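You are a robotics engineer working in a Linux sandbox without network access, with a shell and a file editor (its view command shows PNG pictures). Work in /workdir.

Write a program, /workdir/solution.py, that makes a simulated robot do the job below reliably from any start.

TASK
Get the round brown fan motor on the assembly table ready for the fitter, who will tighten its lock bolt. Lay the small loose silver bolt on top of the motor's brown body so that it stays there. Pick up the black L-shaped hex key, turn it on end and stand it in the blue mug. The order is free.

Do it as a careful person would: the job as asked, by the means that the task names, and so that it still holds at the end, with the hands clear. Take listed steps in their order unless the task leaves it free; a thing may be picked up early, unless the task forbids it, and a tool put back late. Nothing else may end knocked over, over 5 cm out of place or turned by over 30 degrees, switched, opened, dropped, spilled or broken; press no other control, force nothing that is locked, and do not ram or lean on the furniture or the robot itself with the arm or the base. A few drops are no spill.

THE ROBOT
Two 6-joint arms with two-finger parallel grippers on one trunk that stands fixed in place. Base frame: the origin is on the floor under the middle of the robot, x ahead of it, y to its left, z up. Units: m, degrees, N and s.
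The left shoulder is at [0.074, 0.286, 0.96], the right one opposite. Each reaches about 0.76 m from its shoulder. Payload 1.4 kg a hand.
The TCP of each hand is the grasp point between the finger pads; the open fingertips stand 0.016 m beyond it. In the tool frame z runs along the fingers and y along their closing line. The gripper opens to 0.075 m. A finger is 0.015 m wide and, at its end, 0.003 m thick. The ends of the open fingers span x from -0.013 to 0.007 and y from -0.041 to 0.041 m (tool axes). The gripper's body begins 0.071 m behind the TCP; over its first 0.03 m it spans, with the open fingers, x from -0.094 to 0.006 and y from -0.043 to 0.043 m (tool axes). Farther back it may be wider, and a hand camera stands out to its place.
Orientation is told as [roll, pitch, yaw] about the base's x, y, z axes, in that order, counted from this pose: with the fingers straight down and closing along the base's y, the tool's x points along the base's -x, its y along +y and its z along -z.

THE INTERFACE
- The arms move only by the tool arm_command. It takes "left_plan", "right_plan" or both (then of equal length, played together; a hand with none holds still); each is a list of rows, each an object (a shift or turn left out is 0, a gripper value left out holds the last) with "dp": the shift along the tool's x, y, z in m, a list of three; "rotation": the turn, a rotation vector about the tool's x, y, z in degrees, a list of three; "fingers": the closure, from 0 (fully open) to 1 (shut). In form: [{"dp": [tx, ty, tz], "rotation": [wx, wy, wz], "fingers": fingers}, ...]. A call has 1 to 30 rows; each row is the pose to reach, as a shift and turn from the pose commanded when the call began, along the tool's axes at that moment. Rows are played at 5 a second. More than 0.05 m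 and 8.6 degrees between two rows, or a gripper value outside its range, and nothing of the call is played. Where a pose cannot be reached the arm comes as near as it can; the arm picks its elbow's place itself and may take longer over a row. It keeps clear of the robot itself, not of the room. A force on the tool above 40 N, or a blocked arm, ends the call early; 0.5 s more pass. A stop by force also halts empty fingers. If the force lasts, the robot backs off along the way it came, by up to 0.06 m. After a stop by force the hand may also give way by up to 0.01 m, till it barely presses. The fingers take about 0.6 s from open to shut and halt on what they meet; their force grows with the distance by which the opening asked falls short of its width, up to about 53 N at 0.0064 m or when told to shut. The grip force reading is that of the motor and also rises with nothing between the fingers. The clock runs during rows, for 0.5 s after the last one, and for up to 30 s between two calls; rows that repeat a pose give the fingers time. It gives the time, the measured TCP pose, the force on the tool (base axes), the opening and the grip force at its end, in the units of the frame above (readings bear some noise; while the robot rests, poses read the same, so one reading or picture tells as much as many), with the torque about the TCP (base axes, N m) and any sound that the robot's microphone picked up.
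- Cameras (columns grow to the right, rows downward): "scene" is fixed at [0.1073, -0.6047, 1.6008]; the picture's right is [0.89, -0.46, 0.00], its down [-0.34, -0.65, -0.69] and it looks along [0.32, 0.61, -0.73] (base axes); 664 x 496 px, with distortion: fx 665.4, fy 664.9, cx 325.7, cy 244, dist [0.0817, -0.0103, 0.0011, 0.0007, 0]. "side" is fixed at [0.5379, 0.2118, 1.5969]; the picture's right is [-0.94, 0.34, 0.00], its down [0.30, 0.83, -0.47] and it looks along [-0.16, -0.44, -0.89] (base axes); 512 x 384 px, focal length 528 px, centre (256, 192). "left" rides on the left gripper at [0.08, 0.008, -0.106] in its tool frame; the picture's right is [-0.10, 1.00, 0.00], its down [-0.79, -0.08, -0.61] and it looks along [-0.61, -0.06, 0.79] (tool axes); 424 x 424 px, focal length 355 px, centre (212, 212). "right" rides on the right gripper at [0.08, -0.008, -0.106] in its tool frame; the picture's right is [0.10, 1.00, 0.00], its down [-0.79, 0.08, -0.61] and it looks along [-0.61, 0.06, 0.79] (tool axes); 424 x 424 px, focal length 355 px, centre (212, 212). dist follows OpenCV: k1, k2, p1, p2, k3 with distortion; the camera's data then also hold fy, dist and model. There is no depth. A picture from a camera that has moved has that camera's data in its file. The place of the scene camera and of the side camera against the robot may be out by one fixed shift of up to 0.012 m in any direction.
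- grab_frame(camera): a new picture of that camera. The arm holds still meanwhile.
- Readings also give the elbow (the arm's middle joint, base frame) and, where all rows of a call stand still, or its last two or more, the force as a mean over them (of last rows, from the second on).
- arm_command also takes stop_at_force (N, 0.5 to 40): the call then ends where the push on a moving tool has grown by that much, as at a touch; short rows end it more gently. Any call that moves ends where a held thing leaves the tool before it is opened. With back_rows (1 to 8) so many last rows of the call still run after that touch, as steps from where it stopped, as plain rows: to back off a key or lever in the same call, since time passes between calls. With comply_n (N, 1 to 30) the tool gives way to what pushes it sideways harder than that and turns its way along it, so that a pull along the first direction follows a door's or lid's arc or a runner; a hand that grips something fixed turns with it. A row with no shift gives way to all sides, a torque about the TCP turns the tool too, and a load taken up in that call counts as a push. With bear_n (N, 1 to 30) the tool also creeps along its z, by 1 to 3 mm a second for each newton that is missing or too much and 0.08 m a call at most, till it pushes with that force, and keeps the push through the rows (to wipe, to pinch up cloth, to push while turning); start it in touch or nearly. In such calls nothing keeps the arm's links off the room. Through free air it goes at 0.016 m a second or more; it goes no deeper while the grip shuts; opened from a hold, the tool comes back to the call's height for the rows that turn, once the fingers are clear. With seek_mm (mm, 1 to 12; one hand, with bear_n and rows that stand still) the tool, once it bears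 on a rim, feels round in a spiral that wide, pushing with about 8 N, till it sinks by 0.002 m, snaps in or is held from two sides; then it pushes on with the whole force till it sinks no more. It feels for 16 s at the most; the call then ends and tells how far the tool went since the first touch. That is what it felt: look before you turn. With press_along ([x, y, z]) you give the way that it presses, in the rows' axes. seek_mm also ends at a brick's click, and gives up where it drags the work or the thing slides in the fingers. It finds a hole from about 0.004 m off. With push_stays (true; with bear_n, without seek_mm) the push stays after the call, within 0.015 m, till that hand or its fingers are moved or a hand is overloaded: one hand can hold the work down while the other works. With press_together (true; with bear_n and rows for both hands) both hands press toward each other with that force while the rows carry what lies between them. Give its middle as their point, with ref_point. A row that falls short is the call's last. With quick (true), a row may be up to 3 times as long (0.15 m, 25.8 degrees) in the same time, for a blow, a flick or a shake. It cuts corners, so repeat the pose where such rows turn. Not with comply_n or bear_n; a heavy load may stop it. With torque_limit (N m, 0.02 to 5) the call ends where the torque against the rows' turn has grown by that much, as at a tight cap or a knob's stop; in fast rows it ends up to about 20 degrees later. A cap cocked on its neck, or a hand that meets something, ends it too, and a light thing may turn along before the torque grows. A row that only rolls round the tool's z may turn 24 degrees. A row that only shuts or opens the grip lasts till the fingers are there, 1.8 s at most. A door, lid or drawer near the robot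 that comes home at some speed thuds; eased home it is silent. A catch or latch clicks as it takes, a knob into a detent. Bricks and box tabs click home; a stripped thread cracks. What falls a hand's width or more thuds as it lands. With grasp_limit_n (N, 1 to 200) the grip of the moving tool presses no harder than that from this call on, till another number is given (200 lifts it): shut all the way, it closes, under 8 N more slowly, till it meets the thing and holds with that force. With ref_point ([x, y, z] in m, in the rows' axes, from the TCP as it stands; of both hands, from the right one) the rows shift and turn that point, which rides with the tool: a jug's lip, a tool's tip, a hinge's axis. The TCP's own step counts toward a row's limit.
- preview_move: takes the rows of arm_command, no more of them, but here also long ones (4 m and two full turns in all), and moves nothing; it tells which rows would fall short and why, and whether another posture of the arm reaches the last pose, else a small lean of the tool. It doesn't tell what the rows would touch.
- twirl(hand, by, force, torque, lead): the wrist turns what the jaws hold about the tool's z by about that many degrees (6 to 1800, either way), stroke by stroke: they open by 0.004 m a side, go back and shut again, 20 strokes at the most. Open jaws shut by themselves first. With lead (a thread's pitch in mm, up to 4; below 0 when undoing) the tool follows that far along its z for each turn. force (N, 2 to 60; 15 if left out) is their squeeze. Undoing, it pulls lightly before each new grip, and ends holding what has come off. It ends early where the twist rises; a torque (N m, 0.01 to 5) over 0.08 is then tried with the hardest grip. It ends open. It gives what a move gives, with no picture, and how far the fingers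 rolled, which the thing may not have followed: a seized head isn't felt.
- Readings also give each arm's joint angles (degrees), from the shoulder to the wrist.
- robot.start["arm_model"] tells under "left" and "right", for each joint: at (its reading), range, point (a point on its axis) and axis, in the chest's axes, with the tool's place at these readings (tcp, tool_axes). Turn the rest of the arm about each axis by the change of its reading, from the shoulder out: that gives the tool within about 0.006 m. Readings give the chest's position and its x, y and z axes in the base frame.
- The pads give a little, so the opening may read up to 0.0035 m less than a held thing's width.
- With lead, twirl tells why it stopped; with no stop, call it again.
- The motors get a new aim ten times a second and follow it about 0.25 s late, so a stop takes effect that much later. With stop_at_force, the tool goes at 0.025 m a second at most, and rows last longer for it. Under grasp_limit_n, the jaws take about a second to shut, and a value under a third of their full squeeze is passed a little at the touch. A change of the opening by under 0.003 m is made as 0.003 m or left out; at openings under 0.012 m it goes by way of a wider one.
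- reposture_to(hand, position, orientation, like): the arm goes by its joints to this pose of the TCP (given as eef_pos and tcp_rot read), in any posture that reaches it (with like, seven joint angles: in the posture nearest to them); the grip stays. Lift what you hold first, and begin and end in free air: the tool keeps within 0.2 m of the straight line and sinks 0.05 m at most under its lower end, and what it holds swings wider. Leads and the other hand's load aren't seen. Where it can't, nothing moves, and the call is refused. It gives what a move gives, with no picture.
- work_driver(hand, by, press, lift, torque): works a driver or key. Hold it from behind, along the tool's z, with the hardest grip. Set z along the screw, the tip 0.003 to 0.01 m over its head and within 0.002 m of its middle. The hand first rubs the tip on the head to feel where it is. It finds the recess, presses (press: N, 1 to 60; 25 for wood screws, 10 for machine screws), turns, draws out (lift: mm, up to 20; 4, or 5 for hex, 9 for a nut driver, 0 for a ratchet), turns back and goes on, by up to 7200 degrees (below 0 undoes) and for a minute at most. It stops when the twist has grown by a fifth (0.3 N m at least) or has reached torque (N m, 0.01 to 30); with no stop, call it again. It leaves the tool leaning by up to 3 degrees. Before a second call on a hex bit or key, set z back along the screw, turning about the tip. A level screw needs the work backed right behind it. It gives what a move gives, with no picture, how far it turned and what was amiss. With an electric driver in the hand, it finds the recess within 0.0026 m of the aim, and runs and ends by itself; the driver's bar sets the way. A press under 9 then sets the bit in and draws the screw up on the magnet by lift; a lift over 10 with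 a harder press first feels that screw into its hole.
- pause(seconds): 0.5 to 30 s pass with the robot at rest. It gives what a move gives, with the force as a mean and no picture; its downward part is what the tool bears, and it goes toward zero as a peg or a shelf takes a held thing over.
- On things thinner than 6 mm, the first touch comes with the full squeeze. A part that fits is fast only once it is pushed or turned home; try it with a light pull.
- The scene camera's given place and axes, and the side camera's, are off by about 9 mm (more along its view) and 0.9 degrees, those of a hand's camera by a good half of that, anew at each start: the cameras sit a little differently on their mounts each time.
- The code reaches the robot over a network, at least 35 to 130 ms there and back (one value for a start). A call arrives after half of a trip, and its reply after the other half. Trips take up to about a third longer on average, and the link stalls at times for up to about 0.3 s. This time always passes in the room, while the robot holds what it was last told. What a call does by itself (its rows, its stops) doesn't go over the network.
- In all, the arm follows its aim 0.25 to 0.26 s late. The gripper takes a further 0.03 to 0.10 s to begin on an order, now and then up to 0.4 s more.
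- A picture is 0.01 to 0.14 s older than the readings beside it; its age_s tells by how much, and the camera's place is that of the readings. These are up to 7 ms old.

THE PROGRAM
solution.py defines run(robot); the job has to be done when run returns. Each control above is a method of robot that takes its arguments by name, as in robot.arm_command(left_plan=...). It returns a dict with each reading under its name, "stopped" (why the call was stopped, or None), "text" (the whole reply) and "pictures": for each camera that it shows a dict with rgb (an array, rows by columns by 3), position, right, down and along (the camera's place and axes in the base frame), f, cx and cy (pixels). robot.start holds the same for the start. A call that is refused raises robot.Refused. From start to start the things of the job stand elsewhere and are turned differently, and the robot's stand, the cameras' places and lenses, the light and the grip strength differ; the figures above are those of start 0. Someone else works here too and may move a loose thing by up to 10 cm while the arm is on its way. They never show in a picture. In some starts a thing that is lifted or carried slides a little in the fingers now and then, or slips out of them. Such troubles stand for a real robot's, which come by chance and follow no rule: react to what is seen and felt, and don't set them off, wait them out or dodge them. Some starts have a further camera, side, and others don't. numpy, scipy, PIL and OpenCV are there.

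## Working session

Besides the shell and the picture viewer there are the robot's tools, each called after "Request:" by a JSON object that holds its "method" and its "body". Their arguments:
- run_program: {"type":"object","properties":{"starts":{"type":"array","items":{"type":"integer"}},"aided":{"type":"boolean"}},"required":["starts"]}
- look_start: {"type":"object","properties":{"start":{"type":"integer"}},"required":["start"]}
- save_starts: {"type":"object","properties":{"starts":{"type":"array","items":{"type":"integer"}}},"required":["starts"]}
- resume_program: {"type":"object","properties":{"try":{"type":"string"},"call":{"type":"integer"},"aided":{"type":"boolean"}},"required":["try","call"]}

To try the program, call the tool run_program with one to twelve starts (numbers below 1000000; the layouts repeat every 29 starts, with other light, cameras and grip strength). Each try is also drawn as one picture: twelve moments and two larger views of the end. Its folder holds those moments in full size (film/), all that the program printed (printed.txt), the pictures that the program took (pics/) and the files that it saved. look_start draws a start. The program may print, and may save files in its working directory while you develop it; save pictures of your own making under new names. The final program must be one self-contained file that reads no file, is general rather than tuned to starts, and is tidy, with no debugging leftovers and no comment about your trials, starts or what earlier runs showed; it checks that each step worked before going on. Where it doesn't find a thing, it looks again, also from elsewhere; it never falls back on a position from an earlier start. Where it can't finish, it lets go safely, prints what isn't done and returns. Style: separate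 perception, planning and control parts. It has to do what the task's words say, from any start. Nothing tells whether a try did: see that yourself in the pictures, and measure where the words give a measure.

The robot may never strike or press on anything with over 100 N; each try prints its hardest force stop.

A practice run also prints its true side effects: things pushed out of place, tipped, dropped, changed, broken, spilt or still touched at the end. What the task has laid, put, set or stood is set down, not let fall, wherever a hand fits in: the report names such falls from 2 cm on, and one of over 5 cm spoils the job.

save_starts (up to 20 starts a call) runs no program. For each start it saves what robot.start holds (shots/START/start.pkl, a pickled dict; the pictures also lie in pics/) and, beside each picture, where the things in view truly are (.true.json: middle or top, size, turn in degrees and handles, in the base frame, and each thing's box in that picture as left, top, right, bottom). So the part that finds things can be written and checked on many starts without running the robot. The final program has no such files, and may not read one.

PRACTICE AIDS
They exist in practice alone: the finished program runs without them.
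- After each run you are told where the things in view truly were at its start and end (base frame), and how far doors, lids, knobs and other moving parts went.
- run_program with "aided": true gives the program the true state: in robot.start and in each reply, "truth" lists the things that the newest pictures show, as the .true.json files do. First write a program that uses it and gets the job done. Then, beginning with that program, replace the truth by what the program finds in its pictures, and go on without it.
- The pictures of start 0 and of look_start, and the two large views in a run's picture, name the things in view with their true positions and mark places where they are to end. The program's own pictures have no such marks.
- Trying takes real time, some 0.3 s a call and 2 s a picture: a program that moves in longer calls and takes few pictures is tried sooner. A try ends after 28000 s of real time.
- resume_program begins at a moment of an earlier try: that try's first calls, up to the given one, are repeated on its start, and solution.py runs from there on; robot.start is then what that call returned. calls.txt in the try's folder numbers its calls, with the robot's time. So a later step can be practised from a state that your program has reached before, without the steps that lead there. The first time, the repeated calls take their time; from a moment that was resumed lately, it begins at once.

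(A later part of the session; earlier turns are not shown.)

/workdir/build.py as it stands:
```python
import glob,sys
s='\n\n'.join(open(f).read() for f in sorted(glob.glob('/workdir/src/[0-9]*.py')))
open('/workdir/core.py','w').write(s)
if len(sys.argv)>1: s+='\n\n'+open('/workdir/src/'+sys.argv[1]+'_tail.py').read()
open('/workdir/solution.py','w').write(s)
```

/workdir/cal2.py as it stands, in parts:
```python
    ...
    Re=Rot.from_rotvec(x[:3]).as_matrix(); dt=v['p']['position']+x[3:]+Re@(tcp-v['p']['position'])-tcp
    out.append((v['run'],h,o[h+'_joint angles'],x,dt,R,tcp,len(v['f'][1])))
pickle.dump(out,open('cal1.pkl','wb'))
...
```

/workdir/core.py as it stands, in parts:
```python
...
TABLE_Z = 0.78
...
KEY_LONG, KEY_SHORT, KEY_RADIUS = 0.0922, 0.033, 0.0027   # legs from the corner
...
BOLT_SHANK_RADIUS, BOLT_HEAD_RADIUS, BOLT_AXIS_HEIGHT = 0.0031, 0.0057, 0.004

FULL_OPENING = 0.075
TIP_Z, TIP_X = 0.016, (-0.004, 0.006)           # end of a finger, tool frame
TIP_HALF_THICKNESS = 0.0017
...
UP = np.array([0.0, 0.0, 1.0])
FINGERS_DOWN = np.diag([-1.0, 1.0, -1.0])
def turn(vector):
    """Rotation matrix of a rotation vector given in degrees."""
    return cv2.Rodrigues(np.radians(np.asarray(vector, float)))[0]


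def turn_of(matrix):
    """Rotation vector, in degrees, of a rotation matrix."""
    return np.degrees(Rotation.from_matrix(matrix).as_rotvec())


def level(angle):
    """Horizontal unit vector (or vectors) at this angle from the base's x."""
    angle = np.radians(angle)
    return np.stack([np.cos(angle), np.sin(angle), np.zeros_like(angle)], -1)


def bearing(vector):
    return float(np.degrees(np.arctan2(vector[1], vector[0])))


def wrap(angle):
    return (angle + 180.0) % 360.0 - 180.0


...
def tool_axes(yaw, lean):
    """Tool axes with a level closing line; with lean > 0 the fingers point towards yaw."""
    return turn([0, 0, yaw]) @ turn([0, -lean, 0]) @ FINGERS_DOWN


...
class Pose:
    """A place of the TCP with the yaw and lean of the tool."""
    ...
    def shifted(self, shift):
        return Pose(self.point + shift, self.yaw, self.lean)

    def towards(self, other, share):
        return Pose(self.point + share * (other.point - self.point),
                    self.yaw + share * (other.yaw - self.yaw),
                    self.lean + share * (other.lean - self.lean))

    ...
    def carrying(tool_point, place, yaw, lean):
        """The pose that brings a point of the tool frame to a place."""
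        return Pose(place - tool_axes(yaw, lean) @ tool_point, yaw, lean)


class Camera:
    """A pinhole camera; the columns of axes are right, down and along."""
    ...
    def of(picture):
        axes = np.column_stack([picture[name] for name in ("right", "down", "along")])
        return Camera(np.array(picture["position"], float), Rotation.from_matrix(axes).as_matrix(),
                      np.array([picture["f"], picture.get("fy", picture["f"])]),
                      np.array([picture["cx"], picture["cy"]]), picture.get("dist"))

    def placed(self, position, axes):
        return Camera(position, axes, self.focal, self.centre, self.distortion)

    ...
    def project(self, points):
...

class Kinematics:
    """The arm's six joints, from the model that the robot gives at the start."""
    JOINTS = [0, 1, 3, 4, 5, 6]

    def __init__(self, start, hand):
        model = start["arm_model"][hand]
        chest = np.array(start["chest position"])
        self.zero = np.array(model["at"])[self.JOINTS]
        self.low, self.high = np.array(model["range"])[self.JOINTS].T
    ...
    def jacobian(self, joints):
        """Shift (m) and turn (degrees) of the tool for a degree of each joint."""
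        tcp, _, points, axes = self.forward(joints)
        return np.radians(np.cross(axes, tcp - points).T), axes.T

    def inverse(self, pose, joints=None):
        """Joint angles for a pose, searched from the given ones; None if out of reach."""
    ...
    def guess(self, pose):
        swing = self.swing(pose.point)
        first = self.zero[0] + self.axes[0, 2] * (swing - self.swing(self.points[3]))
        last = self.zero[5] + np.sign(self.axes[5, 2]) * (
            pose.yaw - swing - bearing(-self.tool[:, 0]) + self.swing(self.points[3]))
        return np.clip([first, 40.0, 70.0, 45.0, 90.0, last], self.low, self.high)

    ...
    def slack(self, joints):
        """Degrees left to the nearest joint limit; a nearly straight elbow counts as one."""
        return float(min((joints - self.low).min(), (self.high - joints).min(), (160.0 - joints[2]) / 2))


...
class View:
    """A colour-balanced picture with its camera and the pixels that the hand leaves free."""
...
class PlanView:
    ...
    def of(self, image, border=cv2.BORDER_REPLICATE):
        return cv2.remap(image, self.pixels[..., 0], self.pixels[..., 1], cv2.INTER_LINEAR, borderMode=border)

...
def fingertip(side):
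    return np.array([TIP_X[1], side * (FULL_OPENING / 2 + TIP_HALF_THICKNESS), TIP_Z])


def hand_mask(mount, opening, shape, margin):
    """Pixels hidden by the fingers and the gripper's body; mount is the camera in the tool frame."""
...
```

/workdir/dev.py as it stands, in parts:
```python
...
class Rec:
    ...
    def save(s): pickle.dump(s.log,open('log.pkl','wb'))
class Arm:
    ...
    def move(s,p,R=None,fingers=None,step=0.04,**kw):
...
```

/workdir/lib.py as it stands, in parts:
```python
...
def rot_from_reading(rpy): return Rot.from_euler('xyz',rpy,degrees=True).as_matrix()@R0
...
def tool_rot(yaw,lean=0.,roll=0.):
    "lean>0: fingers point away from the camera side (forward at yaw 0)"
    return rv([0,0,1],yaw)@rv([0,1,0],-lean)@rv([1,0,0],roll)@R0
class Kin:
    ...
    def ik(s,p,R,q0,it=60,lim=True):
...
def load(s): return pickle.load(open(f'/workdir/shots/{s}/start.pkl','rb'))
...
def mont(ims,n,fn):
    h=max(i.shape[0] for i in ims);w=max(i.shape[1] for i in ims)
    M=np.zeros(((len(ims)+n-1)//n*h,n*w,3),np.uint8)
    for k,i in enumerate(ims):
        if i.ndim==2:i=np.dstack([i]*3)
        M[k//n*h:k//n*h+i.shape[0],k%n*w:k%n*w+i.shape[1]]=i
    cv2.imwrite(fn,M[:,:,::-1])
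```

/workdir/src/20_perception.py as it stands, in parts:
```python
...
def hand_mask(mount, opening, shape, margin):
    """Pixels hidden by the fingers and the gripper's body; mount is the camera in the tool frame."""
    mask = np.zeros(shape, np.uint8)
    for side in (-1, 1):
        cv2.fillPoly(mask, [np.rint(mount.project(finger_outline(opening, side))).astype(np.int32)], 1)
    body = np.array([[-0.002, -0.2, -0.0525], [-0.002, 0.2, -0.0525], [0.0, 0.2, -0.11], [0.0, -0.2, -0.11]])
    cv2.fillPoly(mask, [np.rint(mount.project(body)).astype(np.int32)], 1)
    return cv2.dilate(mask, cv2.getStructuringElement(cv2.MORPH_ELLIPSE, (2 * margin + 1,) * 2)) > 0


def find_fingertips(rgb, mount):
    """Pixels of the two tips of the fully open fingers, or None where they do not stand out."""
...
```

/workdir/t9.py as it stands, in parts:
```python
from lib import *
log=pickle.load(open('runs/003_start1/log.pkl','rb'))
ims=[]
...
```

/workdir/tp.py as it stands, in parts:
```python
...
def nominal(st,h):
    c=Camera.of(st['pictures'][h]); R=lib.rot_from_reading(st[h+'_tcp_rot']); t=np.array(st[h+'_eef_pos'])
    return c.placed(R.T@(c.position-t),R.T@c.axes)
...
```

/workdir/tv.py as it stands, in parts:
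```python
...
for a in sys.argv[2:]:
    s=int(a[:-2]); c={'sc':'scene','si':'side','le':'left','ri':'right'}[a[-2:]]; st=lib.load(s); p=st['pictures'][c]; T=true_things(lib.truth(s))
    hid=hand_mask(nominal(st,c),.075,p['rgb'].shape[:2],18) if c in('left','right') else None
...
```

View /workdir/view/a.png

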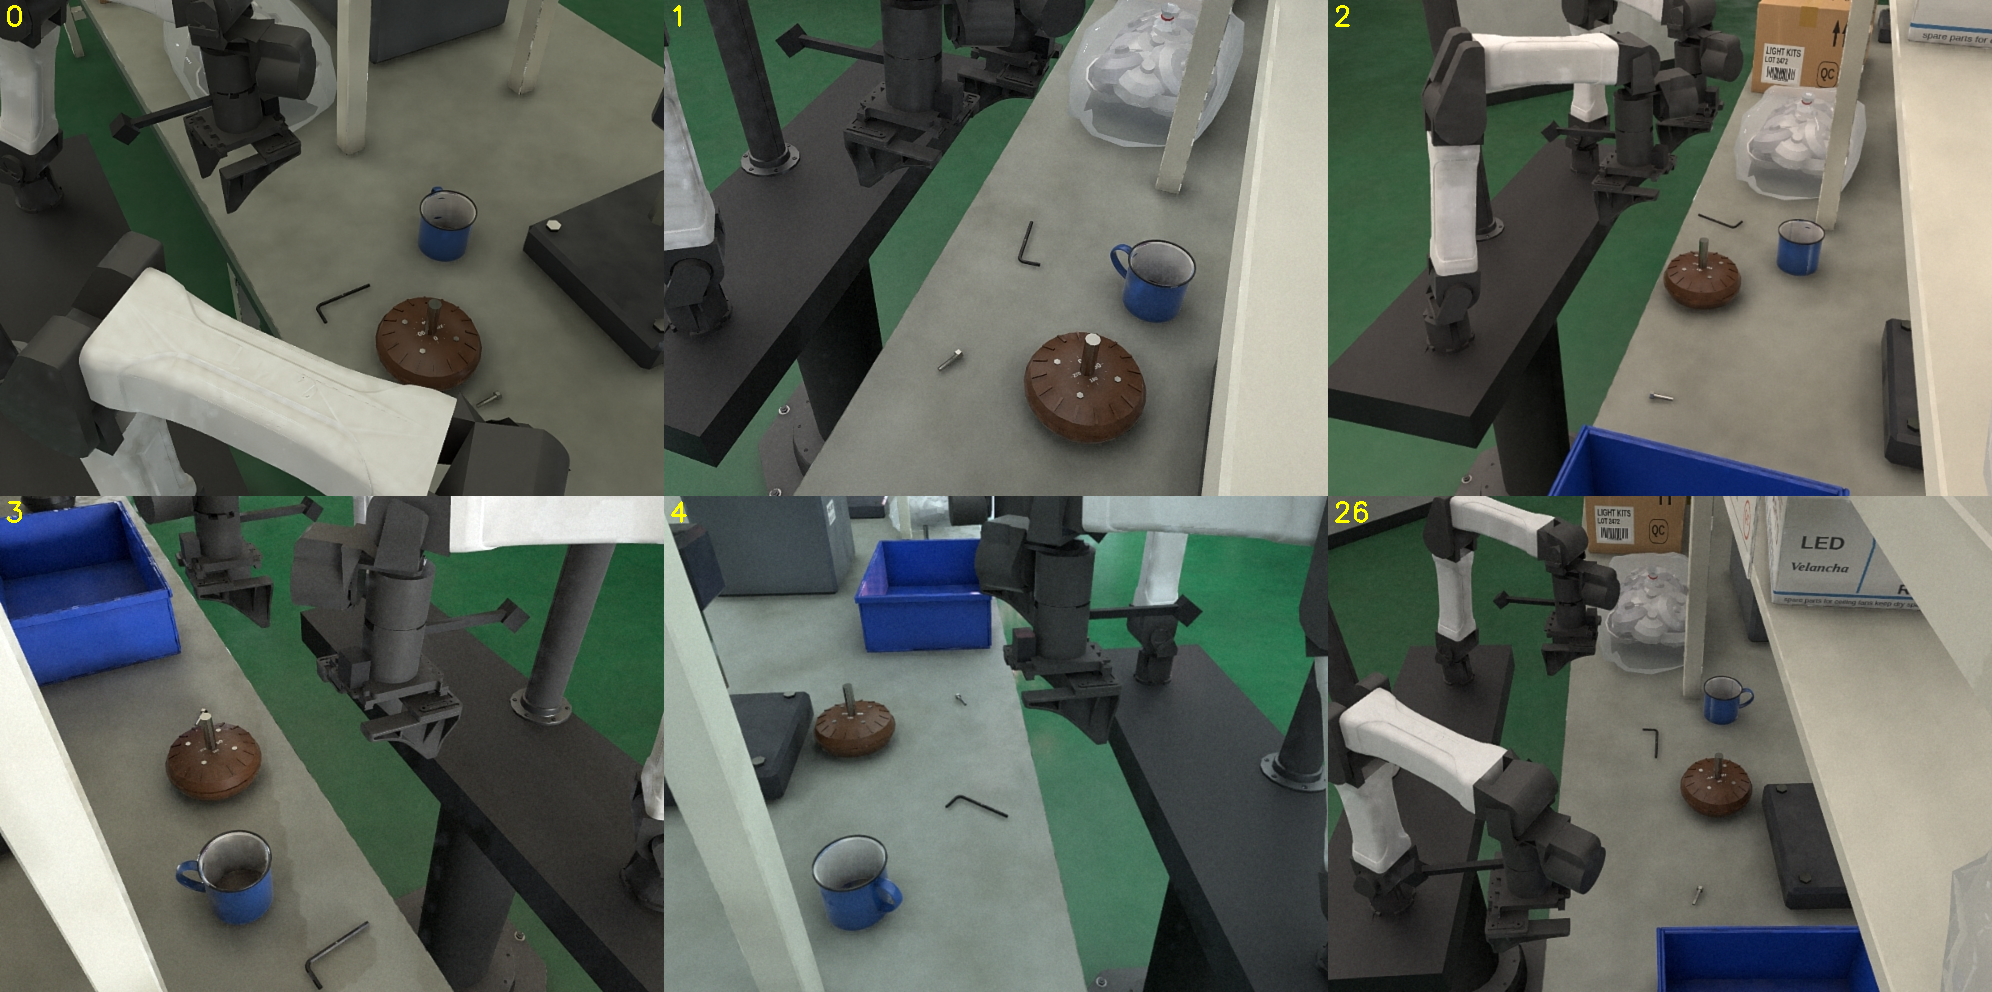

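View /workdir/view/b.png

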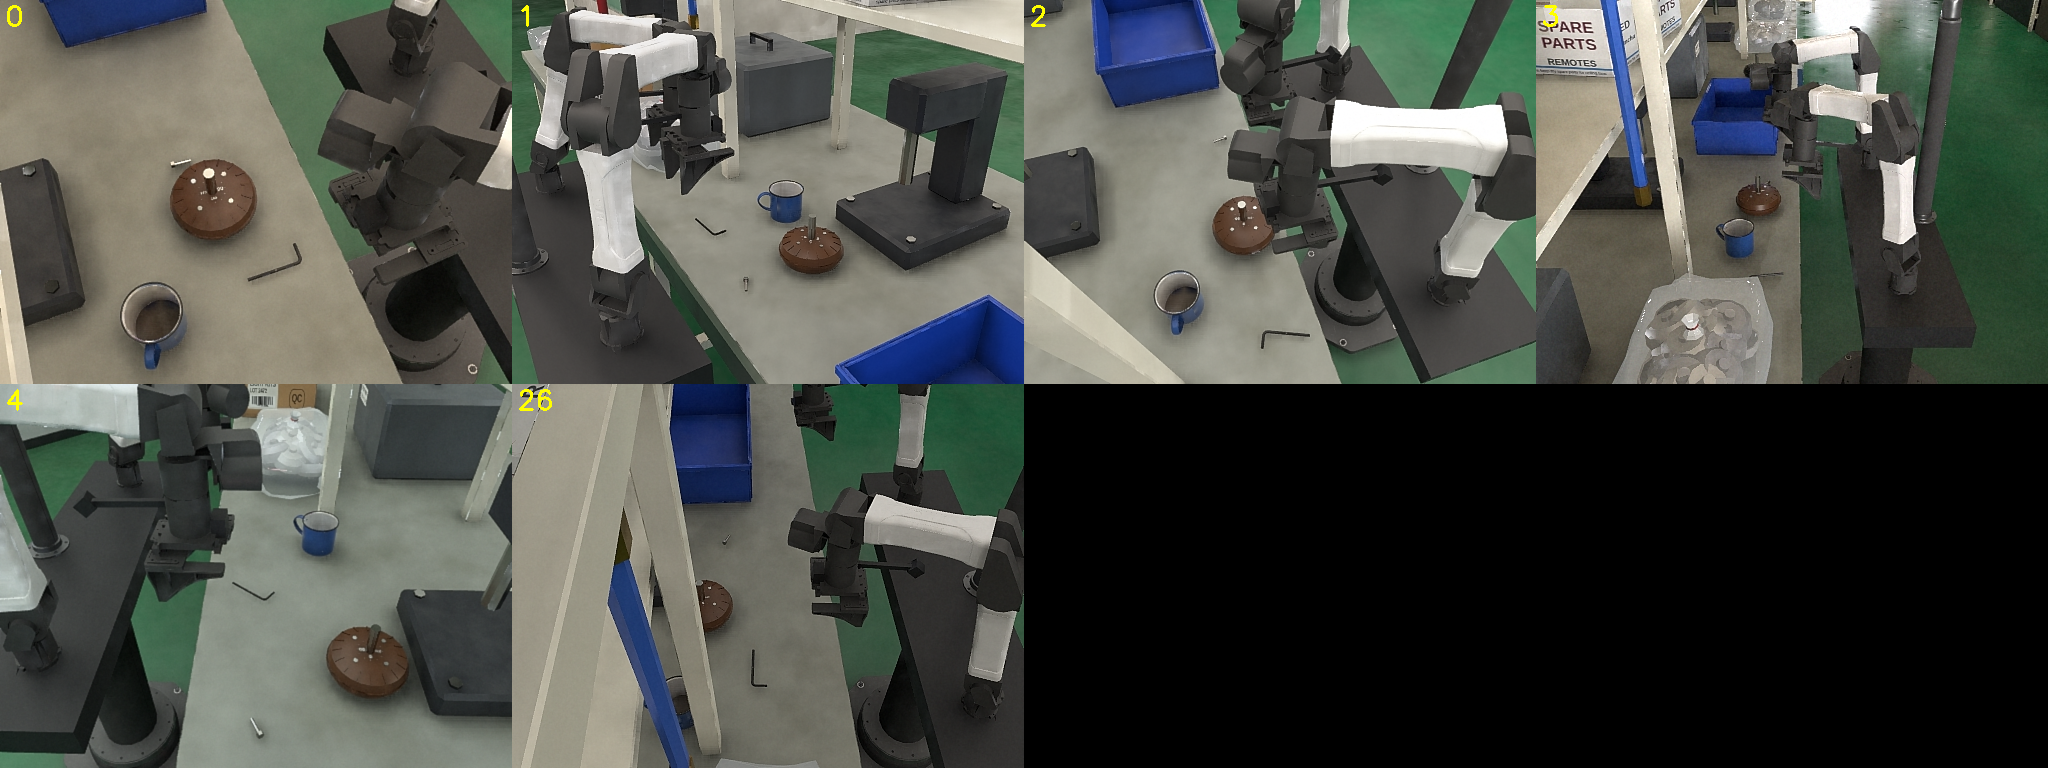

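```bash
cd /workdir && cat > src/30_calibration.py <<'EOF'
# ---------------------------------------------------------------------------
# Calibration
# ---------------------------------------------------------------------------
@dataclass
class Reading:
    """The tool as the motors read it, and how it shifts and turns with each joint."""
    point: np.ndarray
    axes: np.ndarray
    shift_slope: np.ndarray
    turn_slope: np.ndarray


class Calibration:
    """The errors of one arm's readings and of its camera's mount.

    They are fitted to all that is known so far: where the fingertips show in the
    picture, that a resting thing is in one place from all viewpoints, and where
    the fingers have touched the table.
    """
    JOINTS, MOUNT_TURN, MOUNT_SHIFT, STAND_SHIFT = slice(0, 6), slice(6, 9), slice(9, 12), slice(12, 15)
    SPREAD = np.repeat([1.8, 0.6, 0.005, 0.002], [6, 3, 3, 3])
    MISFIT_OF_MOVED_THING = 12.0

    def __init__(self, mount):
        self.given_mount = mount
        self.errors = np.zeros(len(self.SPREAD))
        self.fingertips, self.touches, self.sightings = [], [], []
        self.rests, self.last_rest = [], {}
        self.misfit = 0.0

    def mount(self, errors=None):
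        errors = self.errors if errors is None else errors
        return self.given_mount.placed(self.given_mount.position + errors[self.MOUNT_SHIFT],
                                       turn(errors[self.MOUNT_TURN]) @ self.given_mount.axes)

    def tool(self, reading, errors=None):
        """True TCP and tool axes at a reading."""
        errors = self.errors if errors is None else errors
        return (reading.point + reading.shift_slope @ errors[self.JOINTS] + errors[self.STAND_SHIFT],
                turn(reading.turn_slope @ errors[self.JOINTS]) @ reading.axes)

    def as_read(self, pose, shift_slope, turn_slope):
        """TCP and tool axes that the motors read when the tool truly has this pose."""
        return (pose.point - shift_slope @ self.errors[self.JOINTS] - self.errors[self.STAND_SHIFT],
                turn(-turn_slope @ self.errors[self.JOINTS]) @ pose.axes)

    def camera(self, reading, errors=None):
        point, axes = self.tool(reading, errors)
        mount = self.mount(errors)
        return mount.placed(point + axes @ mount.position, axes @ mount.axes)

    def add_fingertips(self, pixels):
        self.fingertips.append(pixels)
        self.fit()

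    def add_touch(self, reading, tool_points, height):
        self.touches.append((reading, tool_points, height))
        self.fit()

    def add_sighting(self, reading, thing):
        """Take in a sighting; one that does not fit the earlier ones means that the thing has moved."""
        errors, rests, misfit = self.errors, list(self.rests), self.misfit
        if thing.name in self.last_rest:
            self.sightings.append((reading, thing, self.last_rest[thing.name]))
            self.fit()
            if self.misfit < misfit + self.MISFIT_OF_MOVED_THING:
                return
            self.sightings.pop()
            self.errors, self.rests = errors, rests
        self.last_rest[thing.name] = len(self.rests)
        self.rests.append(np.r_[thing.place[:2], np.radians(thing.heading or 0.0)])
        self.sightings.append((reading, thing, self.last_rest[thing.name]))
        self.fit()

    def forget(self, name):
        self.last_rest.pop(name, None)

    def residuals(self, values):
        errors, rests = values[:len(self.SPREAD)], values[len(self.SPREAD):].reshape(-1, 3)
        parts = [errors / self.SPREAD, (rests - np.reshape(self.rests, (-1, 3))).ravel()]
        if self.fingertips:
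            tips = self.mount(errors).project(np.array([fingertip(-1), fingertip(1)]))
            parts.append((tips - np.median(self.fingertips, axis=0)).ravel() / 0.7)
        for reading, tool_points, height in self.touches:
            point, axes = self.tool(reading, errors)
            parts.append([(point[2] + (tool_points @ axes[2]).min() - height) / 0.0012])
        for reading, thing, rest in self.sightings:
            camera = self.camera(reading, errors)
            own, pixels = map(np.array, zip(*thing.marks))
            marks = (own @ turn(UP * np.degrees(rests[rest, 2])).T
                     + np.r_[rests[rest, :2], TABLE_Z + REST_HEIGHT[thing.name]])
            parts.append((camera.project(marks) - pixels).ravel() / 2.0)
            if thing.distance:
                parts.append([(np.linalg.norm(marks[0] - camera.position) / thing.distance - 1) / 0.012])
        return np.concatenate(parts)

    def fit(self):
        scale = np.r_[self.SPREAD, np.tile([0.01, 0.01, 0.1], len(self.rests))]
        result = least_squares(self.residuals, np.r_[self.errors, np.ravel(self.rests)],
                               x_scale=scale, loss="huber", f_scale=2.5, ftol=1e-4, max_nfev=20)
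        self.errors, self.rests = result.x[:len(self.SPREAD)], list(result.x[len(self.SPREAD):].reshape(-1, 3))
        self.misfit = 2 * result.cost
EOF
cat > src/50_control.py <<'EOF'
# ---------------------------------------------------------------------------
# Control
# ---------------------------------------------------------------------------
class Setback(Exception):
    """A step did not work out; the job may try it again."""


class Arm:
    """One arm with its gripper and camera, commanded in true poses."""
    ROW_SHIFT, ROW_TURN, ROWS_PER_CALL = 0.035, 7.0, 22

    def __init__(self, robot, hand):
        self.robot, self.hand = robot, hand
        self.kinematics = Kinematics(robot.start, hand)
        self.take(robot.start)
        camera, read = Camera.of(robot.start["pictures"][hand]), self.reading
        self.calibration = Calibration(camera.placed(read.axes.T @ (camera.position - read.point),
                                                     read.axes.T @ camera.axes))

    def take(self, reply):
        """Note the readings of a reply."""
        def value(name):
            return np.array(reply[f"{self.hand}_{name}"], float)

        self.joints = value("joint angles")[Kinematics.JOINTS]
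        self.opening, self.force = float(value("gripper_width")), value("force")
        axes = Rotation.from_euler("xyz", value("tcp_rot"), degrees=True).as_matrix() @ FINGERS_DOWN
        self.reading = Reading(value("eef_pos"), axes, *self.kinematics.jacobian(self.joints))
        self.stopped = reply["stopped"]

    @property
    def pose(self):
        point, axes = self.calibration.tool(self.reading)
        yaw = bearing(axes[:, 1]) - 90.0
        return Pose(point, wrap(yaw), float(np.degrees(np.arctan2(axes[:, 2] @ level(yaw), -axes[2, 2]))))

    def send(self, rows, **options):
        self.take(self.robot.arm_command(**{f"{self.hand}_plan": rows}, **options))

    def row(self, pose, joints):
        point, axes = self.calibration.as_read(pose, *self.kinematics.jacobian(joints))
        return {"dp": (self.reading.axes.T @ (point - self.reading.point)).tolist(),
                "rotation": turn_of(self.reading.axes.T @ axes).tolist()}

    def follow(self, waypoints, opening=None, row_shift=ROW_SHIFT, **options):
        """Go through the waypoints on straight lines. Tells whether the last one was reached unstopped."""
        poses = steps_through([self.pose] + list(waypoints), row_shift, self.ROW_TURN)
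        joints = self.joints
        for chunk in np.array_split(np.arange(len(poses)), 1 + (len(poses) - 1) // self.ROWS_PER_CALL):
            rows = []
            for index in chunk:
                solved = self.kinematics.inverse(poses[index], joints)
                joints = joints if solved is None else solved
                rows.append(self.row(poses[index], joints))
            rows = within_row_limits(rows)
            if opening is not None:
                rows[0]["fingers"] = 1.0 - opening / FULL_OPENING
            self.send(rows, **options)
            if self.stopped:
                return False
        return True

    def miss(self, pose):
        """Distance and angle by which the tool is off a pose."""
        point, axes = self.calibration.tool(self.reading)
        return np.linalg.norm(point - pose.point), np.linalg.norm(turn_of(axes.T @ pose.axes))

    def settle(self, pose, tolerance=0.002, rounds=3):
        """Correct what the soft joints leave of a move."""
        for _ in range(rounds):
            distance, angle = self.miss(pose)
            if (distance < tolerance and angle < 2.0) or not self.follow([pose]):
                break

    def set_opening(self, opening, **options):
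        self.send([{"fingers": 1.0 - opening / FULL_OPENING}], **options)

    def picture(self):
        """A new picture of the hand's camera, with the reading that belongs to it."""
        picture = self.robot.grab_frame(camera=self.hand)["pictures"][self.hand]
        camera, mount = Camera.of(picture), self.calibration.given_mount
        axes = camera.axes @ mount.axes.T
        return picture["rgb"], replace(self.reading, point=camera.position - axes @ mount.position, axes=axes)

    def view(self, rgb, reading):
        hidden = hand_mask(self.calibration.mount(), self.opening, rgb.shape[:2],
                           5 if self.calibration.fingertips else 18)
        return View(rgb, self.calibration.camera(reading), hidden)


def within_row_limits(rows):
    """The rows, with further ones put in wherever a step is longer than the robot takes."""
    result, last = [], np.zeros(6)
    for row in rows:
        now = np.r_[row["dp"], row["rotation"]]
        count = int(max(np.linalg.norm((now - last)[:3]) / 0.048, np.linalg.norm((now - last)[3:]) / 8.4)) + 1
        for values in np.linspace(last, now, count + 1)[1:]:
            result.append({"dp": values[:3].tolist(), "rotation": values[3:].tolist()})
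        last = now
    return result
EOF
cat > src/40_planning.py <<'EOF'
# ---------------------------------------------------------------------------
# Planning
# ---------------------------------------------------------------------------
def steps_through(waypoints, shift, angle):
    """Poses on the straight lines between the waypoints, at most this far apart."""
    poses = []
    for start, end in zip(waypoints, waypoints[1:]):
        count = 1 + int(max(np.linalg.norm(end.point - start.point) / shift,
                            np.hypot(end.yaw - start.yaw, end.lean - start.lean) / angle))
        poses += [start.towards(end, (k + 1) / count) for k in range(count)]
    return poses
EOF
python3 - <<'EOF'
import re
p='/workdir/src/00_head.py'; s=open(p).read()
s=s.replace("\nFULL_OPENING","REST_HEIGHT = {\"motor\": 0.0, \"mug\": 0.0, \"key\": KEY_RADIUS, \"bolt\": BOLT_AXIS_HEIGHT}\n\nFULL_OPENING",1)
open(p,'w').write(s)
EOF
python3 build.py && python3 - <<'EOF'
import lib,time
from core import *
st=lib.load(0)
for h in('left','right'):
    K=Kinematics(st,h); print(K.zero,K.axes[:,2].round(2))
    rng=np.random.default_rng(0); n=0;m=0;t0=time.time();bad=0
    K2=lib.Kin(st,h)
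    for i in range(300):
        p=Pose(np.array([rng.uniform(.3,.65),rng.uniform(-.4,.3),rng.uniform(.79,1.0)]),rng.uniform(-170,170),rng.uniform(-15,70))
        q=K.inverse(p); n+=q is not None
        if q is None:
            for k in range(6):
                q0=rng.uniform(K.low,K.high); q0[0]=K.guess(p)[0]; q0[1]=40;q0[2]=70
                qq,e=K2.ik(p.point,p.axes,q0)
                if e<1e-3: bad+=1; print('   missed',p.point.round(2),round(p.yaw),round(p.lean),qq.round(),K.guess(p).round()); break
    print(h,n,bad,time.time()-t0)
EOF
```

```text
[46.13 21.87 70.88 86.91 90.28 45.92] [-1.    0.    0.    0.    0.01  1.  ]
left 89 0 16.48495864868164
[-47.03   3.86  93.7   82.09  90.71 -46.63] [ 1.    0.    0.    0.   -0.01 -1.  ]
   missed [ 0.42 -0.22  0.81] -109 7 [  9.  28. 108.  46.  96. 118.] [ 13.  40.  70.  45.  90. 118.]
   missed [ 0.6  -0.23  0.83] 52 17 [  7.  77.  14.  76.  78. -43.] [  8.  40.  70.  45.  90. -44.]
right 91 2 16.48935031890869
```

```bash
cd /workdir && python3 - <<'EOF'
import lib,pickle,cv2
from core import *
from tp import nominal
log=pickle.load(open('runs/003_start1/log.pkl','rb')); st=log[0][2]
ims=[]
for i in (3,6,12,20,27,30,39,44):
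    o=log[i][2]
    for c,p in o['pictures'].items():
        if c in('left','right'):
            w=[l[2][c+'_gripper_width'] for l in log[:i] if c+'_gripper_width' in l[2]][-1]
            m=hand_mask(nominal(st,c),w,(424,424),0); im=p['rgb'].copy()
            cs,_=cv2.findContours(m.astype('u1'),cv2.RETR_LIST,cv2.CHAIN_APPROX_NONE); cv2.drawContours(im,cs,-1,(255,0,0),1)
            cv2.putText(im,f'{i} {c} {w}',(5,20),0,.6,(255,255,0),1); ims.append(im)
lib.mont(ims,4,'view/a.png')
EOF
```

```text
(no output)
```

View /workdir/view/a.png

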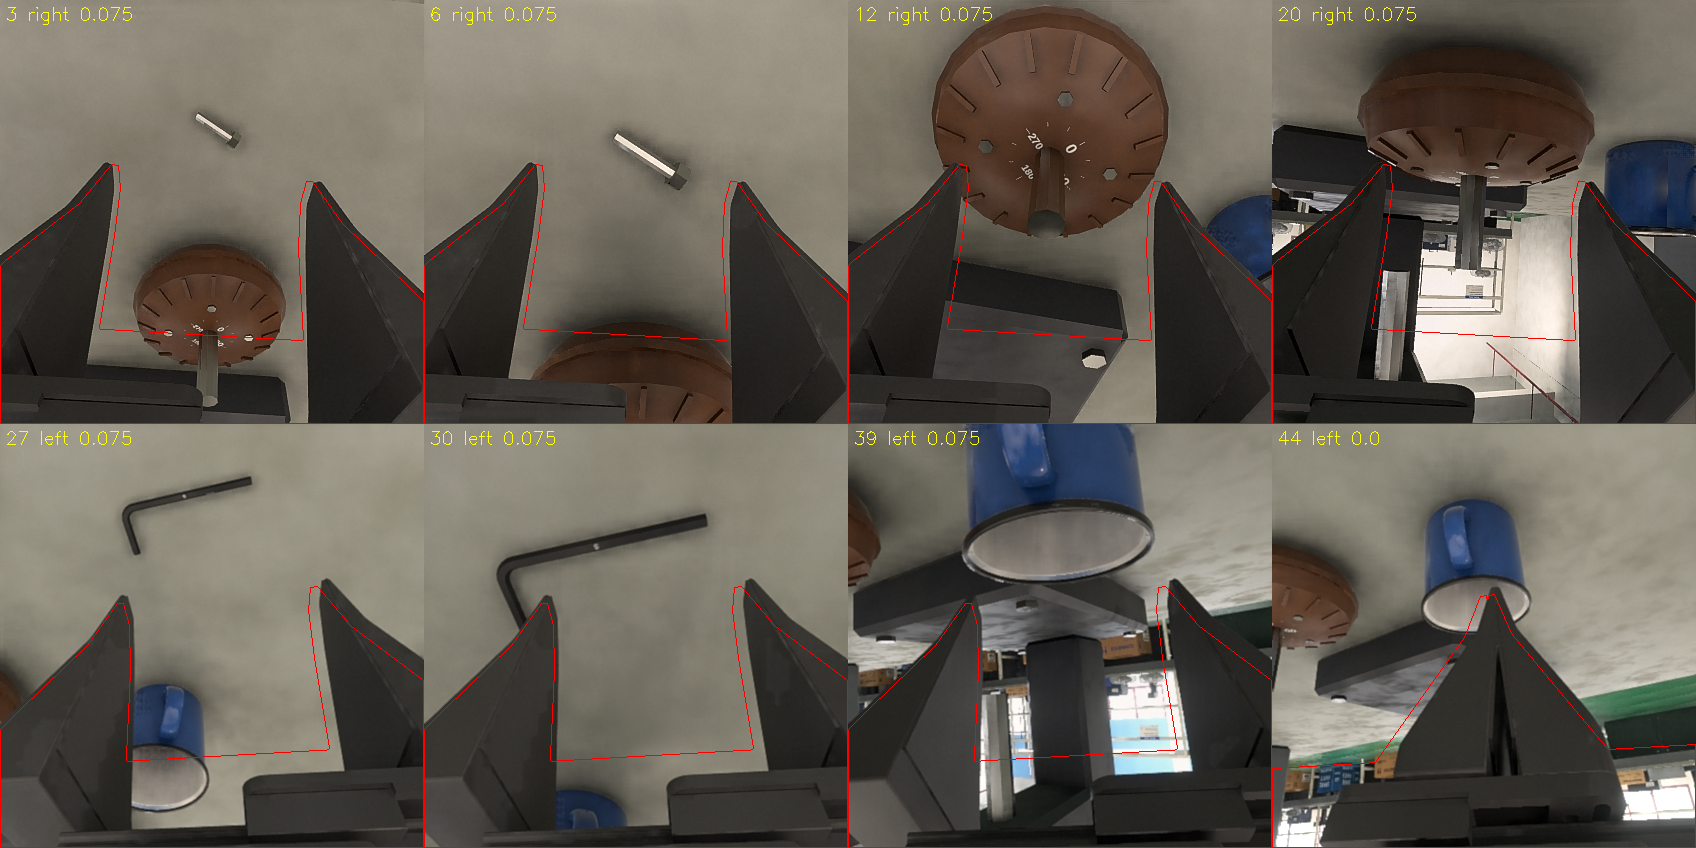

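```bash
cd /workdir && python3 - <<'EOF'
p='/workdir/src/10_geometry.py'; s=open(p).read()
s=s[:s.index('class Kinematics:')]+'''class Posture:
    """An arm's joint angles, and a point and the direction of each joint's axis, for one or many poses."""

    def __init__(self, tcp, joints, pivots, directions, slack):
        self.tcp, self.joints, self.pivots, self.directions, self.slack = tcp, joints, pivots, directions, slack

    def slopes(self):
        """Shift (m) and turn (degrees) of the tool for a degree of each joint."""
        return np.radians(np.cross(self.directions, self.tcp - self.pivots).T), self.directions.T


class Kinematics:
    """An arm with a swing joint, three parallel joints, a tilt and a roll, solved in closed form."""
    JOINTS = [0, 1, 3, 4, 5, 6]
    LEAST_BEND = 15.0

    def __init__(self, start, hand):
        model, chest = start["arm_model"][hand], np.array(start["chest position"])
        readings, ranges, pivots, directions = (np.array(model[name])[self.JOINTS]
                                                for name in ("at", "range", "point", "axis"))
        tcp, tool = np.array(model["tcp"]), np.array(model["tool_axes"]).T
        wrist = pivots[5] + directions[5] * ((pivots[4] - pivots[5]) @ directions[5])
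        self.base, self.wrist = pivots[0] + chest, tool.T @ (wrist - tcp)
        swing = bearing(wrist - pivots[0])
        chain = (np.array([*pivots[1:4], wrist]) - pivots[0]) @ np.column_stack([level(swing), UP])
        self.shoulder, self.links = chain[0], np.linalg.norm(np.diff(chain, axis=0), axis=1)
        angles, _, own_directions = self.solve(tcp + chest, tool)
        signs = np.sign((own_directions * directions).sum(1))
        self.low, self.high = np.sort(angles[:, None] + signs[:, None] * (ranges - readings[:, None])).T
        self.low[2] = max(self.low[2], self.LEAST_BEND)

    def solve(self, points, axes):
        wrist, along = points + axes @ self.wrist - self.base, axes[..., 2]
        swing = np.degrees(np.arctan2(wrist[..., 1], wrist[..., 0]))
        out, side = level(swing), level(swing + 90.0)

        def link(length, dip):
            return length * (np.cos(dip)[..., None] * out - np.sin(dip)[..., None] * UP)

        def dip_of(vector):
            return np.arctan2(-vector[..., 2], (vector * out).sum(-1))

        upper, fore, last = self.links
        shoulder, hand_dip = self.shoulder[0] * out + self.shoulder[1] * UP, dip_of(along)
        knuckle = wrist - link(last, hand_dip)
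        span = np.linalg.norm(knuckle - shoulder, axis=-1)
        bend = np.arccos(np.clip((span ** 2 - upper ** 2 - fore ** 2) / (2 * upper * fore), -1, 1))
        upper_dip = dip_of(knuckle - shoulder) - np.arctan2(fore * np.sin(bend), upper + fore * np.cos(bend))
        sideways = np.einsum("...i,...ij->...j", side, axes)
        angles = np.degrees(np.stack([np.radians(swing), upper_dip, bend, hand_dip - upper_dip - bend,
                                      np.arcsin(np.clip(sideways[..., 2], -1, 1)),
                                      np.arctan2(sideways[..., 0], sideways[..., 1])], -1))
        pivots = np.stack([0 * wrist, shoulder, shoulder + link(upper, upper_dip), knuckle, wrist, wrist], -2)
        directions = np.stack([0 * side + UP, side, side, side, np.cross(link(1.0, hand_dip), side), along], -2)
        return angles, pivots + self.base, directions

    def posture(self, points, axes):
        """slack is the angle left to the nearest joint limit; it is negative out of reach."""
        angles, pivots, directions = self.solve(points, axes)
        return Posture(points, angles, pivots, directions,
                       np.minimum(angles - self.low, self.high - angles).min(-1))
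'''
s=s.replace('''    return turn([0, 0, yaw]) @ turn([0, -lean, 0]) @ FINGERS_DOWN
''','''    yaw, lean = np.broadcast_arrays(np.asarray(yaw, float), np.radians(lean))
    ahead, sine, cosine = level(yaw), np.sin(lean)[..., None], np.cos(lean)[..., None]
    return np.stack([-cosine * ahead - sine * UP, level(yaw + 90.0), sine * ahead - cosine * UP], -1)
''')
open(p,'w').write(s)
p='/workdir/src/20_perception.py'; s=open(p).read()
s=s.replace("[[-0.002, -0.2, -0.0525], [-0.002, 0.2, -0.0525],","[[-0.002, -0.2, -0.058], [-0.002, 0.2, -0.058],")
open(p,'w').write(s)
p='/workdir/src/50_control.py'; s=open(p).read()
s=s.replace('''        self.joints = value("joint angles")[Kinematics.JOINTS]
''','')
s=s.replace('''        self.reading = Reading(value("eef_pos"), axes, *self.kinematics.jacobian(self.joints))
''','''        self.reading = self.reading_at(value("eef_pos"), axes)
''')
s=s.replace('''    @property
    def pose(self):''','''    def reading_at(self, point, axes):
        return Reading(point, axes, *self.kinematics.posture(point, axes).slopes())

    @property
    def pose(self):''')
s=s.replace('''    def row(self, pose, joints):
        point, axes = self.calibration.as_read(pose, *self.kinematics.jacobian(joints))
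''','''    def row(self, pose):
        point, axes = self.calibration.as_read(self.reading_at(pose.point, pose.axes))
''')
s=s.replace('''        joints = self.joints
''','')
s=s.replace('''            rows = []
            for index in chunk:
                solved = self.kinematics.inverse(poses[index], joints)
                joints = joints if solved is None else solved
                rows.append(self.row(poses[index], joints))
            rows = within_row_limits(rows)
''','''            rows = within_row_limits([self.row(poses[index]) for index in chunk])
''')
s=s.replace("replace(self.reading, point=camera.position - axes @ mount.position, axes=axes)","self.reading_at(camera.position - axes @ mount.position, axes)")
open(p,'w').write(s)
p='/workdir/src/30_calibration.py'; s=open(p).read()
s=s.replace('''    def as_read(self, pose, shift_slope, turn_slope):
        """TCP and tool axes that the motors read when the tool truly has this pose."""
        return (pose.point - shift_slope @ self.errors[self.JOINTS] - self.errors[self.STAND_SHIFT],
                turn(-turn_slope @ self.errors[self.JOINTS]) @ pose.axes)
''','''    def as_read(self, true):
        """TCP and tool axes that the motors read when the tool is truly there."""
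        return self.tool(true, -self.errors)
''')
open(p,'w').write(s)
EOF
python3 build.py && python3 - <<'EOF'
import lib,time,pickle
from core import *
print(np.abs(tool_axes(30,20)-lib.tool_rot(30,20)).max())
log=pickle.load(open('runs/004_start2/log.pkl','rb')); st=log[0][2]
for h in('left','right'):
    K=Kinematics(st,h); print(K.low.round(),K.high.round(),K.links.round(3),K.wrist.round(3),K.base.round(3),K.shoulder.round(3))
    for n,k,o in log[::17]:
        if h+'_eef_pos' in o:
            P=K.posture(np.array(o[h+'_eef_pos']),lib.rot_from_reading(o[h+'_tcp_rot']))
            print(P.joints.round(1),np.array(o[h+'_joint angles'])[K.JOINTS],(P.pivots[2]-o[h+'_elbow']).round(3),P.slack.round(1))
    t=time.time(); N=10000; K.posture(np.random.rand(N,3),tool_axes(np.random.rand(N)*100,30)); print(time.time()-t)
EOF
```

```text
1.1102230246251565e-16
[-173. -178.   15.  -74.  -88. -118.] [148.  28. 161. 102.  88. 118.] [0.264 0.252 0.074] [-0.044  0.    -0.166] [0.06  0.3   0.919] [0.02  0.041]
[-25.8 -82.9  76.3  96.8   0.4 -25.8] [25.9  7.1 90.  83.1 90.4 25.9] [ 0. -0.  0.] 5.0
[  -0.2 -100.3   94.5   86.1    0.3   -0.5] [  0.2 -10.3 108.3  72.4  90.3   0.5] [-0.  0. -0.] 15.7
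[-40.6 -60.9  65.6  75.5   0.3  -0.3] [40.6 29.1 79.4 61.8 90.3  0.3] [-0.001  0.    -0.   ] 26.3
[-43.7 -51.4  50.4  90.9   0.   76.4] [ 43.7  38.6  64.1  77.2  90.  -76.3] [0.001 0.    0.   ] 10.9
0.012472867965698242
[-148. -178.   15.  -74.  -88. -118.] [173.  28. 161. 102.  88. 118.] [0.264 0.252 0.074] [-0.044 -0.    -0.166] [ 0.06  -0.3    0.919] [0.02  0.041]
[ 40.6 -79.8  72.5  97.3  -0.1  40.5] [40.6 10.2 86.2 83.5 90.2 40.5] [-0.     0.001 -0.   ] 4.5
[ 60.9 -74.4  87.7  57.5 -30.1  55.5] [ 60.9  15.7 101.4  43.8 120.1  55.6] [ 0. -0.  0.] 44.3
[   1.3 -100.6   94.6   86.    -1.1    1.6] [  1.3 -10.6 108.4  72.2  91.    1.5] [ 0.001  0.001 -0.   ] 15.8
[   1.2 -100.6   94.8   86.    -1.     1.5] [  1.3 -10.7 108.5  72.2  91.    1.5] [0. 0. 0.] 15.8
0.00933384895324707
```

```bash
cd /workdir && cat > src/x1_tail.py <<'EOF'
import sys; sys.path.insert(0,'/workdir')
import dev
def true_things(T):
    o={}
    for t in T:
        if 'centre' not in t: continue
        n=t['name']; c=np.array(t['centre']); y=t['yaw']
        if n=='fan motor': o['motor']=(c*[1,1,0]+UP*.78,None)
        if n=='enamel mug': o['mug']=((c-0.016*level(y))*[1,1,0]+UP*.78,y)
        if n=='hex key': o['key']=(c+.0447*level(y)-.0152*level(y+90),y+180)
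        if n=='mounting bolt': o['bolt']=(c,y)
    return o
F=dict(motor=find_motor,mug=find_mug,key=find_key,bolt=find_bolt)
def observe(arm,name,near,T):
    rgb,rd=arm.picture()
    if arm.opening>0.074:
        tips=find_fingertips(rgb,arm.calibration.given_mount)
        if tips is not None: arm.calibration.add_fingertips(tips)
    t=F[name](arm.view(rgb,rd),near,0.08)
    if t is None: print(name,'not seen'); return None
    arm.calibration.add_sighting(rd,t)
    t=F[name](arm.view(rgb,rd),t.place,0.04)
    print(name,'err',((t.place-T[name][0])*1e3).round(1),None if t.heading is None else round(wrap(t.heading-T[name][1]),1),'score',round(t.score,2),'misfit',round(arm.calibration.misfit,1),len(arm.calibration.rests),len(arm.calibration.fingertips))
    return t
def show(arm,tag,p):
    print(' ',tag,'miss',((arm.pose.point-p.point)*1e3).round(1),round(arm.pose.yaw-p.yaw,1),round(arm.pose.lean-p.lean,1),'F',arm.force,arm.stopped)
def run(robot):
    robot=dev.Rec(robot)
    try: go(robot)
    finally: robot.save()
def go(robot):
    T=true_things(robot.start['truth']); arm=Arm(robot,'right')
    b,h=T['bolt']; az=bearing(b-arm.kinematics.base); yaw=az+(h-az+90)%180-90
    for y,l,back,up in ((az,12,-0.02,0.14),(yaw,15,0.0,0.09),(yaw,28,0,0.04)):
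        p=Pose(b+UP*up-back*level(y),y,l); arm.follow([p]); show(arm,'move',p); arm.settle(p); show(arm,'settled',p)
        t=observe(arm,'bolt',b,T); b=t.place
    print(arm.calibration.errors.round(4))
    arm.set_opening(0.03)
    g=Pose.carrying(np.array([0.006,0,0.016]),b*[1,1,0]+UP*TABLE_Z,yaw,28)
    p=g.shifted(UP*0.015); arm.follow([p]); show(arm,'move',p); arm.settle(p,0.001); show(arm,'settled',p)
    for k in range(12):
        arm.send([{'dp':(arm.reading.axes.T@(-0.003*UP)).tolist()}]); show(arm,f'cmd {15-3*(k+1)}',g)
    arm.picture()
    for f in (3,6,10):
        arm.follow([p]); show(arm,'up',p); arm.settle(p,0.001); show(arm,'settled',p)
        arm.follow([g.shifted(-0.02*UP)],row_shift=0.003,stop_at_force=f); show(arm,f'stop {f}',g)
    arm.follow([p])
EOF
python3 build.py x1
```

```text
(no output)
```

Request:
{"method": "run_program", "body": {"starts": [1,2], "aided": true}}

```text
start 1: the program ran to its end; ended at 38 s after 44 calls; force stops 0; side effects: none; picture: runs/005_start1/film.png
truly, at the start (base frame, m): mounting bolt middle [0.343, -0.21, 0.784], turned -118.0 degrees; fan motor middle [0.515, -0.2, 0.837], turned 46.0 degrees; hex key middle [0.379, 0.044, 0.782], turned -85.0 degrees; mug top [0.568, -0.011, 0.784], turned 159.0 degrees; enamel mug middle [0.554, -0.006, 0.82], turned 159.0 degrees
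truly, at the end (base frame, m): mounting bolt middle [0.343, -0.21, 0.784], turned -118.0 degrees; fan motor middle [0.515, -0.2, 0.837], turned 46.0 degrees; hex key middle [0.379, 0.044, 0.782], turned -85.0 degrees; mug top [0.568, -0.011, 0.784], turned 159.0 degrees; enamel mug middle [0.554, -0.006, 0.82], turned 159.0 degrees
 0.7] None
bolt err [4.9 8.2 0. ] 1.0 score 0.69 misfit 0.0 1 0
  move miss [ 0.4 -1.8 -3.1] -0.3 -0.4 F [5.1 1.6 0.7] None
  settled miss [-0.8 -0.1  0.2] 0.0 0.1 F [-0.6 -0.5 -1.7] None
bolt err [3.4 4.5 0. ] -178.0 score 1.0 misfit 5.4 1 1
  move miss [6.  2.2 6.2] 0.1 0.2 F [2.6 1.1 0.8] None
  settled miss [-1.5 -0.4 -0.5] 0.2 0.2 F [-4.9  0.5  0.9] None
bolt err [ 0.7 18.8  0. ] 171.0 score 0.68 misfit 9.0 1 2
[ 4.0700e-02  2.9280e-01 -9.4900e-01  2.1759e+00  1.7883e+00 -1.2135e+00
  2.3400e-02  9.3000e-02 -2.4800e-01 -6.0000e-03  0.0000e+00  8.1000e-03
  0.0000e+00 -0.0000e+00 -3.0000e-04]
  move miss [0.6 0.1 1.2] 0.2 0.1 F [-0.5 -0.8  1.9] None
  settled miss [-0.7 -0.1 -1.6] -0.1 -0.2 F [-0.3  0.   0.2] None
  cmd 12 miss [ 0.7  0.3 13. ] -0.1 0.1 F [-0.6 -1.3  1.8] None
  cmd 9 miss [ 0.6  0.7 10.4] -0.1 -0.0 F [-0.1 -1.1  0.2] None
  cmd 6 miss [0.6 1.2 7.4] 0.0 0.1 F [-0.1 -0.3  2.8] None
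  cmd 3 miss [1.2 1.3 5.5] 0.0 0.1 F [-0.2 -1.3  4.7] None
  cmd 0 miss [1.2 1.3 5.2] 0.0 0.1 F [-1.1 -1.4  6.6] None
  cmd -3 miss [1.2 1.3 5. ] -0.0 0.1 F [-2.1 -1.1  8.6] None
  cmd -6 miss [1.3 1.3 4.7] -0.0 0.1 F [-3.3 -2.6 12.3] None
  cmd -9 miss [1.5 0.8 4.4] -0.1 0.1 F [-5.3 -2.6 16.4] None
  cmd -12 miss [1.5 1.1 4.1] -0.2 0.1 F [-5.5 -2.4 18.8] None
  cmd -15 miss [1.5 1.4 3.6] -0.4 0.1 F [-6.4 -2.8 22.8] None
  cmd -18 miss [1.6 1.4 3.2] -0.4 0.1 F [-8.4 -3.7 26.8] None
  cmd -21 miss [1.2 1.1 2.1] -0.5 0.1 F [-8.7 -3.5 29.5] None
  up miss [  1.6   0.6 -10.5] -0.4 0.3 F [-6.4 -1.2 16.2] None
  settled miss [-2.1 -1.2 -1.4] 0.2 -0.6 F [ 0.  -0.1 -2.8] None
  stop 3 miss [ 1.4 -0.  14.1] 0.2 0.0 F [ 0.   0.3 -0.8] stopped in row 3 (right hand): the force on the tool changed by as much as was asked; the commanded pose now lies on the row's line, as far along as the tool got
  up miss [ 1.3  0.6 -0.9] 0.3 0.0 F [ 3.  -0.1 -2.2] None
  settled miss [-0.7  0.2 -1.1] -0.0 -0.2 F [ 1.9  0.7 -1.6] None
  stop 6 miss [0.7 0.1 5.9] -0.0 0.1 F [ 0.6  1.  -0.2] stopped in row 7 (right hand): the force on the tool changed by as much as was asked; the commanded pose now lies on the row's line, as far along as the tool got
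  up miss [-3.4 -0.4 -3.8] 0.1 -0.3 F [-3.  -1.3 -1.3] None
  settled miss [-0.3 -0.9 -0.1] -0.1 -0.4 F [ 2.7 -0.2 -1.8] None
  stop 10 miss [5.1 1.5 5.9] -0.1 0.8 F [ 1.1 -1.   2.5] stopped in row 9 (right hand): the force on the tool changed by as much as was asked; the commanded pose now lies on the row's line, as far along as the tool got

start 2: the program crashed; ended at 3 s after 3 calls; force stops 0; side effects: none; picture: runs/005_start2/film.png
truly, at the start (base frame, m): mounting bolt middle [0.385, -0.265, 0.784], turned 4.0 degrees; fan motor middle [0.39, 0.019, 0.837], turned -13.0 degrees; hex key middle [0.377, 0.283, 0.782], turned -22.0 degrees; mug top [0.555, 0.151, 0.784], turned 75.0 degrees; enamel mug middle [0.559, 0.165, 0.82], turned 75.0 degrees
truly, at the end (base frame, m): mounting bolt middle [0.385, -0.265, 0.784], turned 4.0 degrees; fan motor middle [0.39, 0.019, 0.837], turned -13.0 degrees; hex key middle [0.377, 0.283, 0.782], turned -22.0 degrees; mug top [0.555, 0.151, 0.784], turned 75.0 degrees; enamel mug middle [0.559, 0.165, 0.82], turned 75.0 degrees
  move miss [-2.2  0.6  2.5] -0.0 0.0 F [-3.6 -0.2  0.1] None
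  settled miss [-0.4 -0.2 -0.6] -0.2 -0.1 F [-7.2 -0.5 -1.9] None
bolt not seen
Traceback (most recent call last):
  File "solution.py", line 873, in run
    try: go(robot)
         ~~^^^^^^^
  File "solution.py", line 880, in go
    t=observe(arm,'bolt',b,T); b=t.place
                                 ^^^^^^^
AttributeError: 'NoneType' object has no attribute 'place'
```

```bash
cd /workdir && python3 - <<'EOF'
import lib,pickle,cv2
ims=[]
for r in('005_start1','005_start2'):
    log=pickle.load(open(f'runs/{r}/log.pkl','rb'))
    for n,k,o in log[1:]:
        for c,p in o.get('pictures',{}).items(): ims.append(p['rgb'])
lib.mont(ims,5,'view/a.png')
EOF
head -5 runs/005_start1/printed.txt
```

```text
  move miss [-0.2  0.9  3.9] -0.4 0.6 F [-2.4 -0.2  1.4] None
  settled miss [-0.1 -0.3  0.1] 0.1 0.0 F [-1.2 -0.7  0.7] None
bolt err [4.9 8.2 0. ] 1.0 score 0.69 misfit 0.0 1 0
  move miss [ 0.4 -1.8 -3.1] -0.3 -0.4 F [5.1 1.6 0.7] None
  settled miss [-0.8 -0.1  0.2] 0.0 0.1 F [-0.6 -0.5 -1.7] None
```

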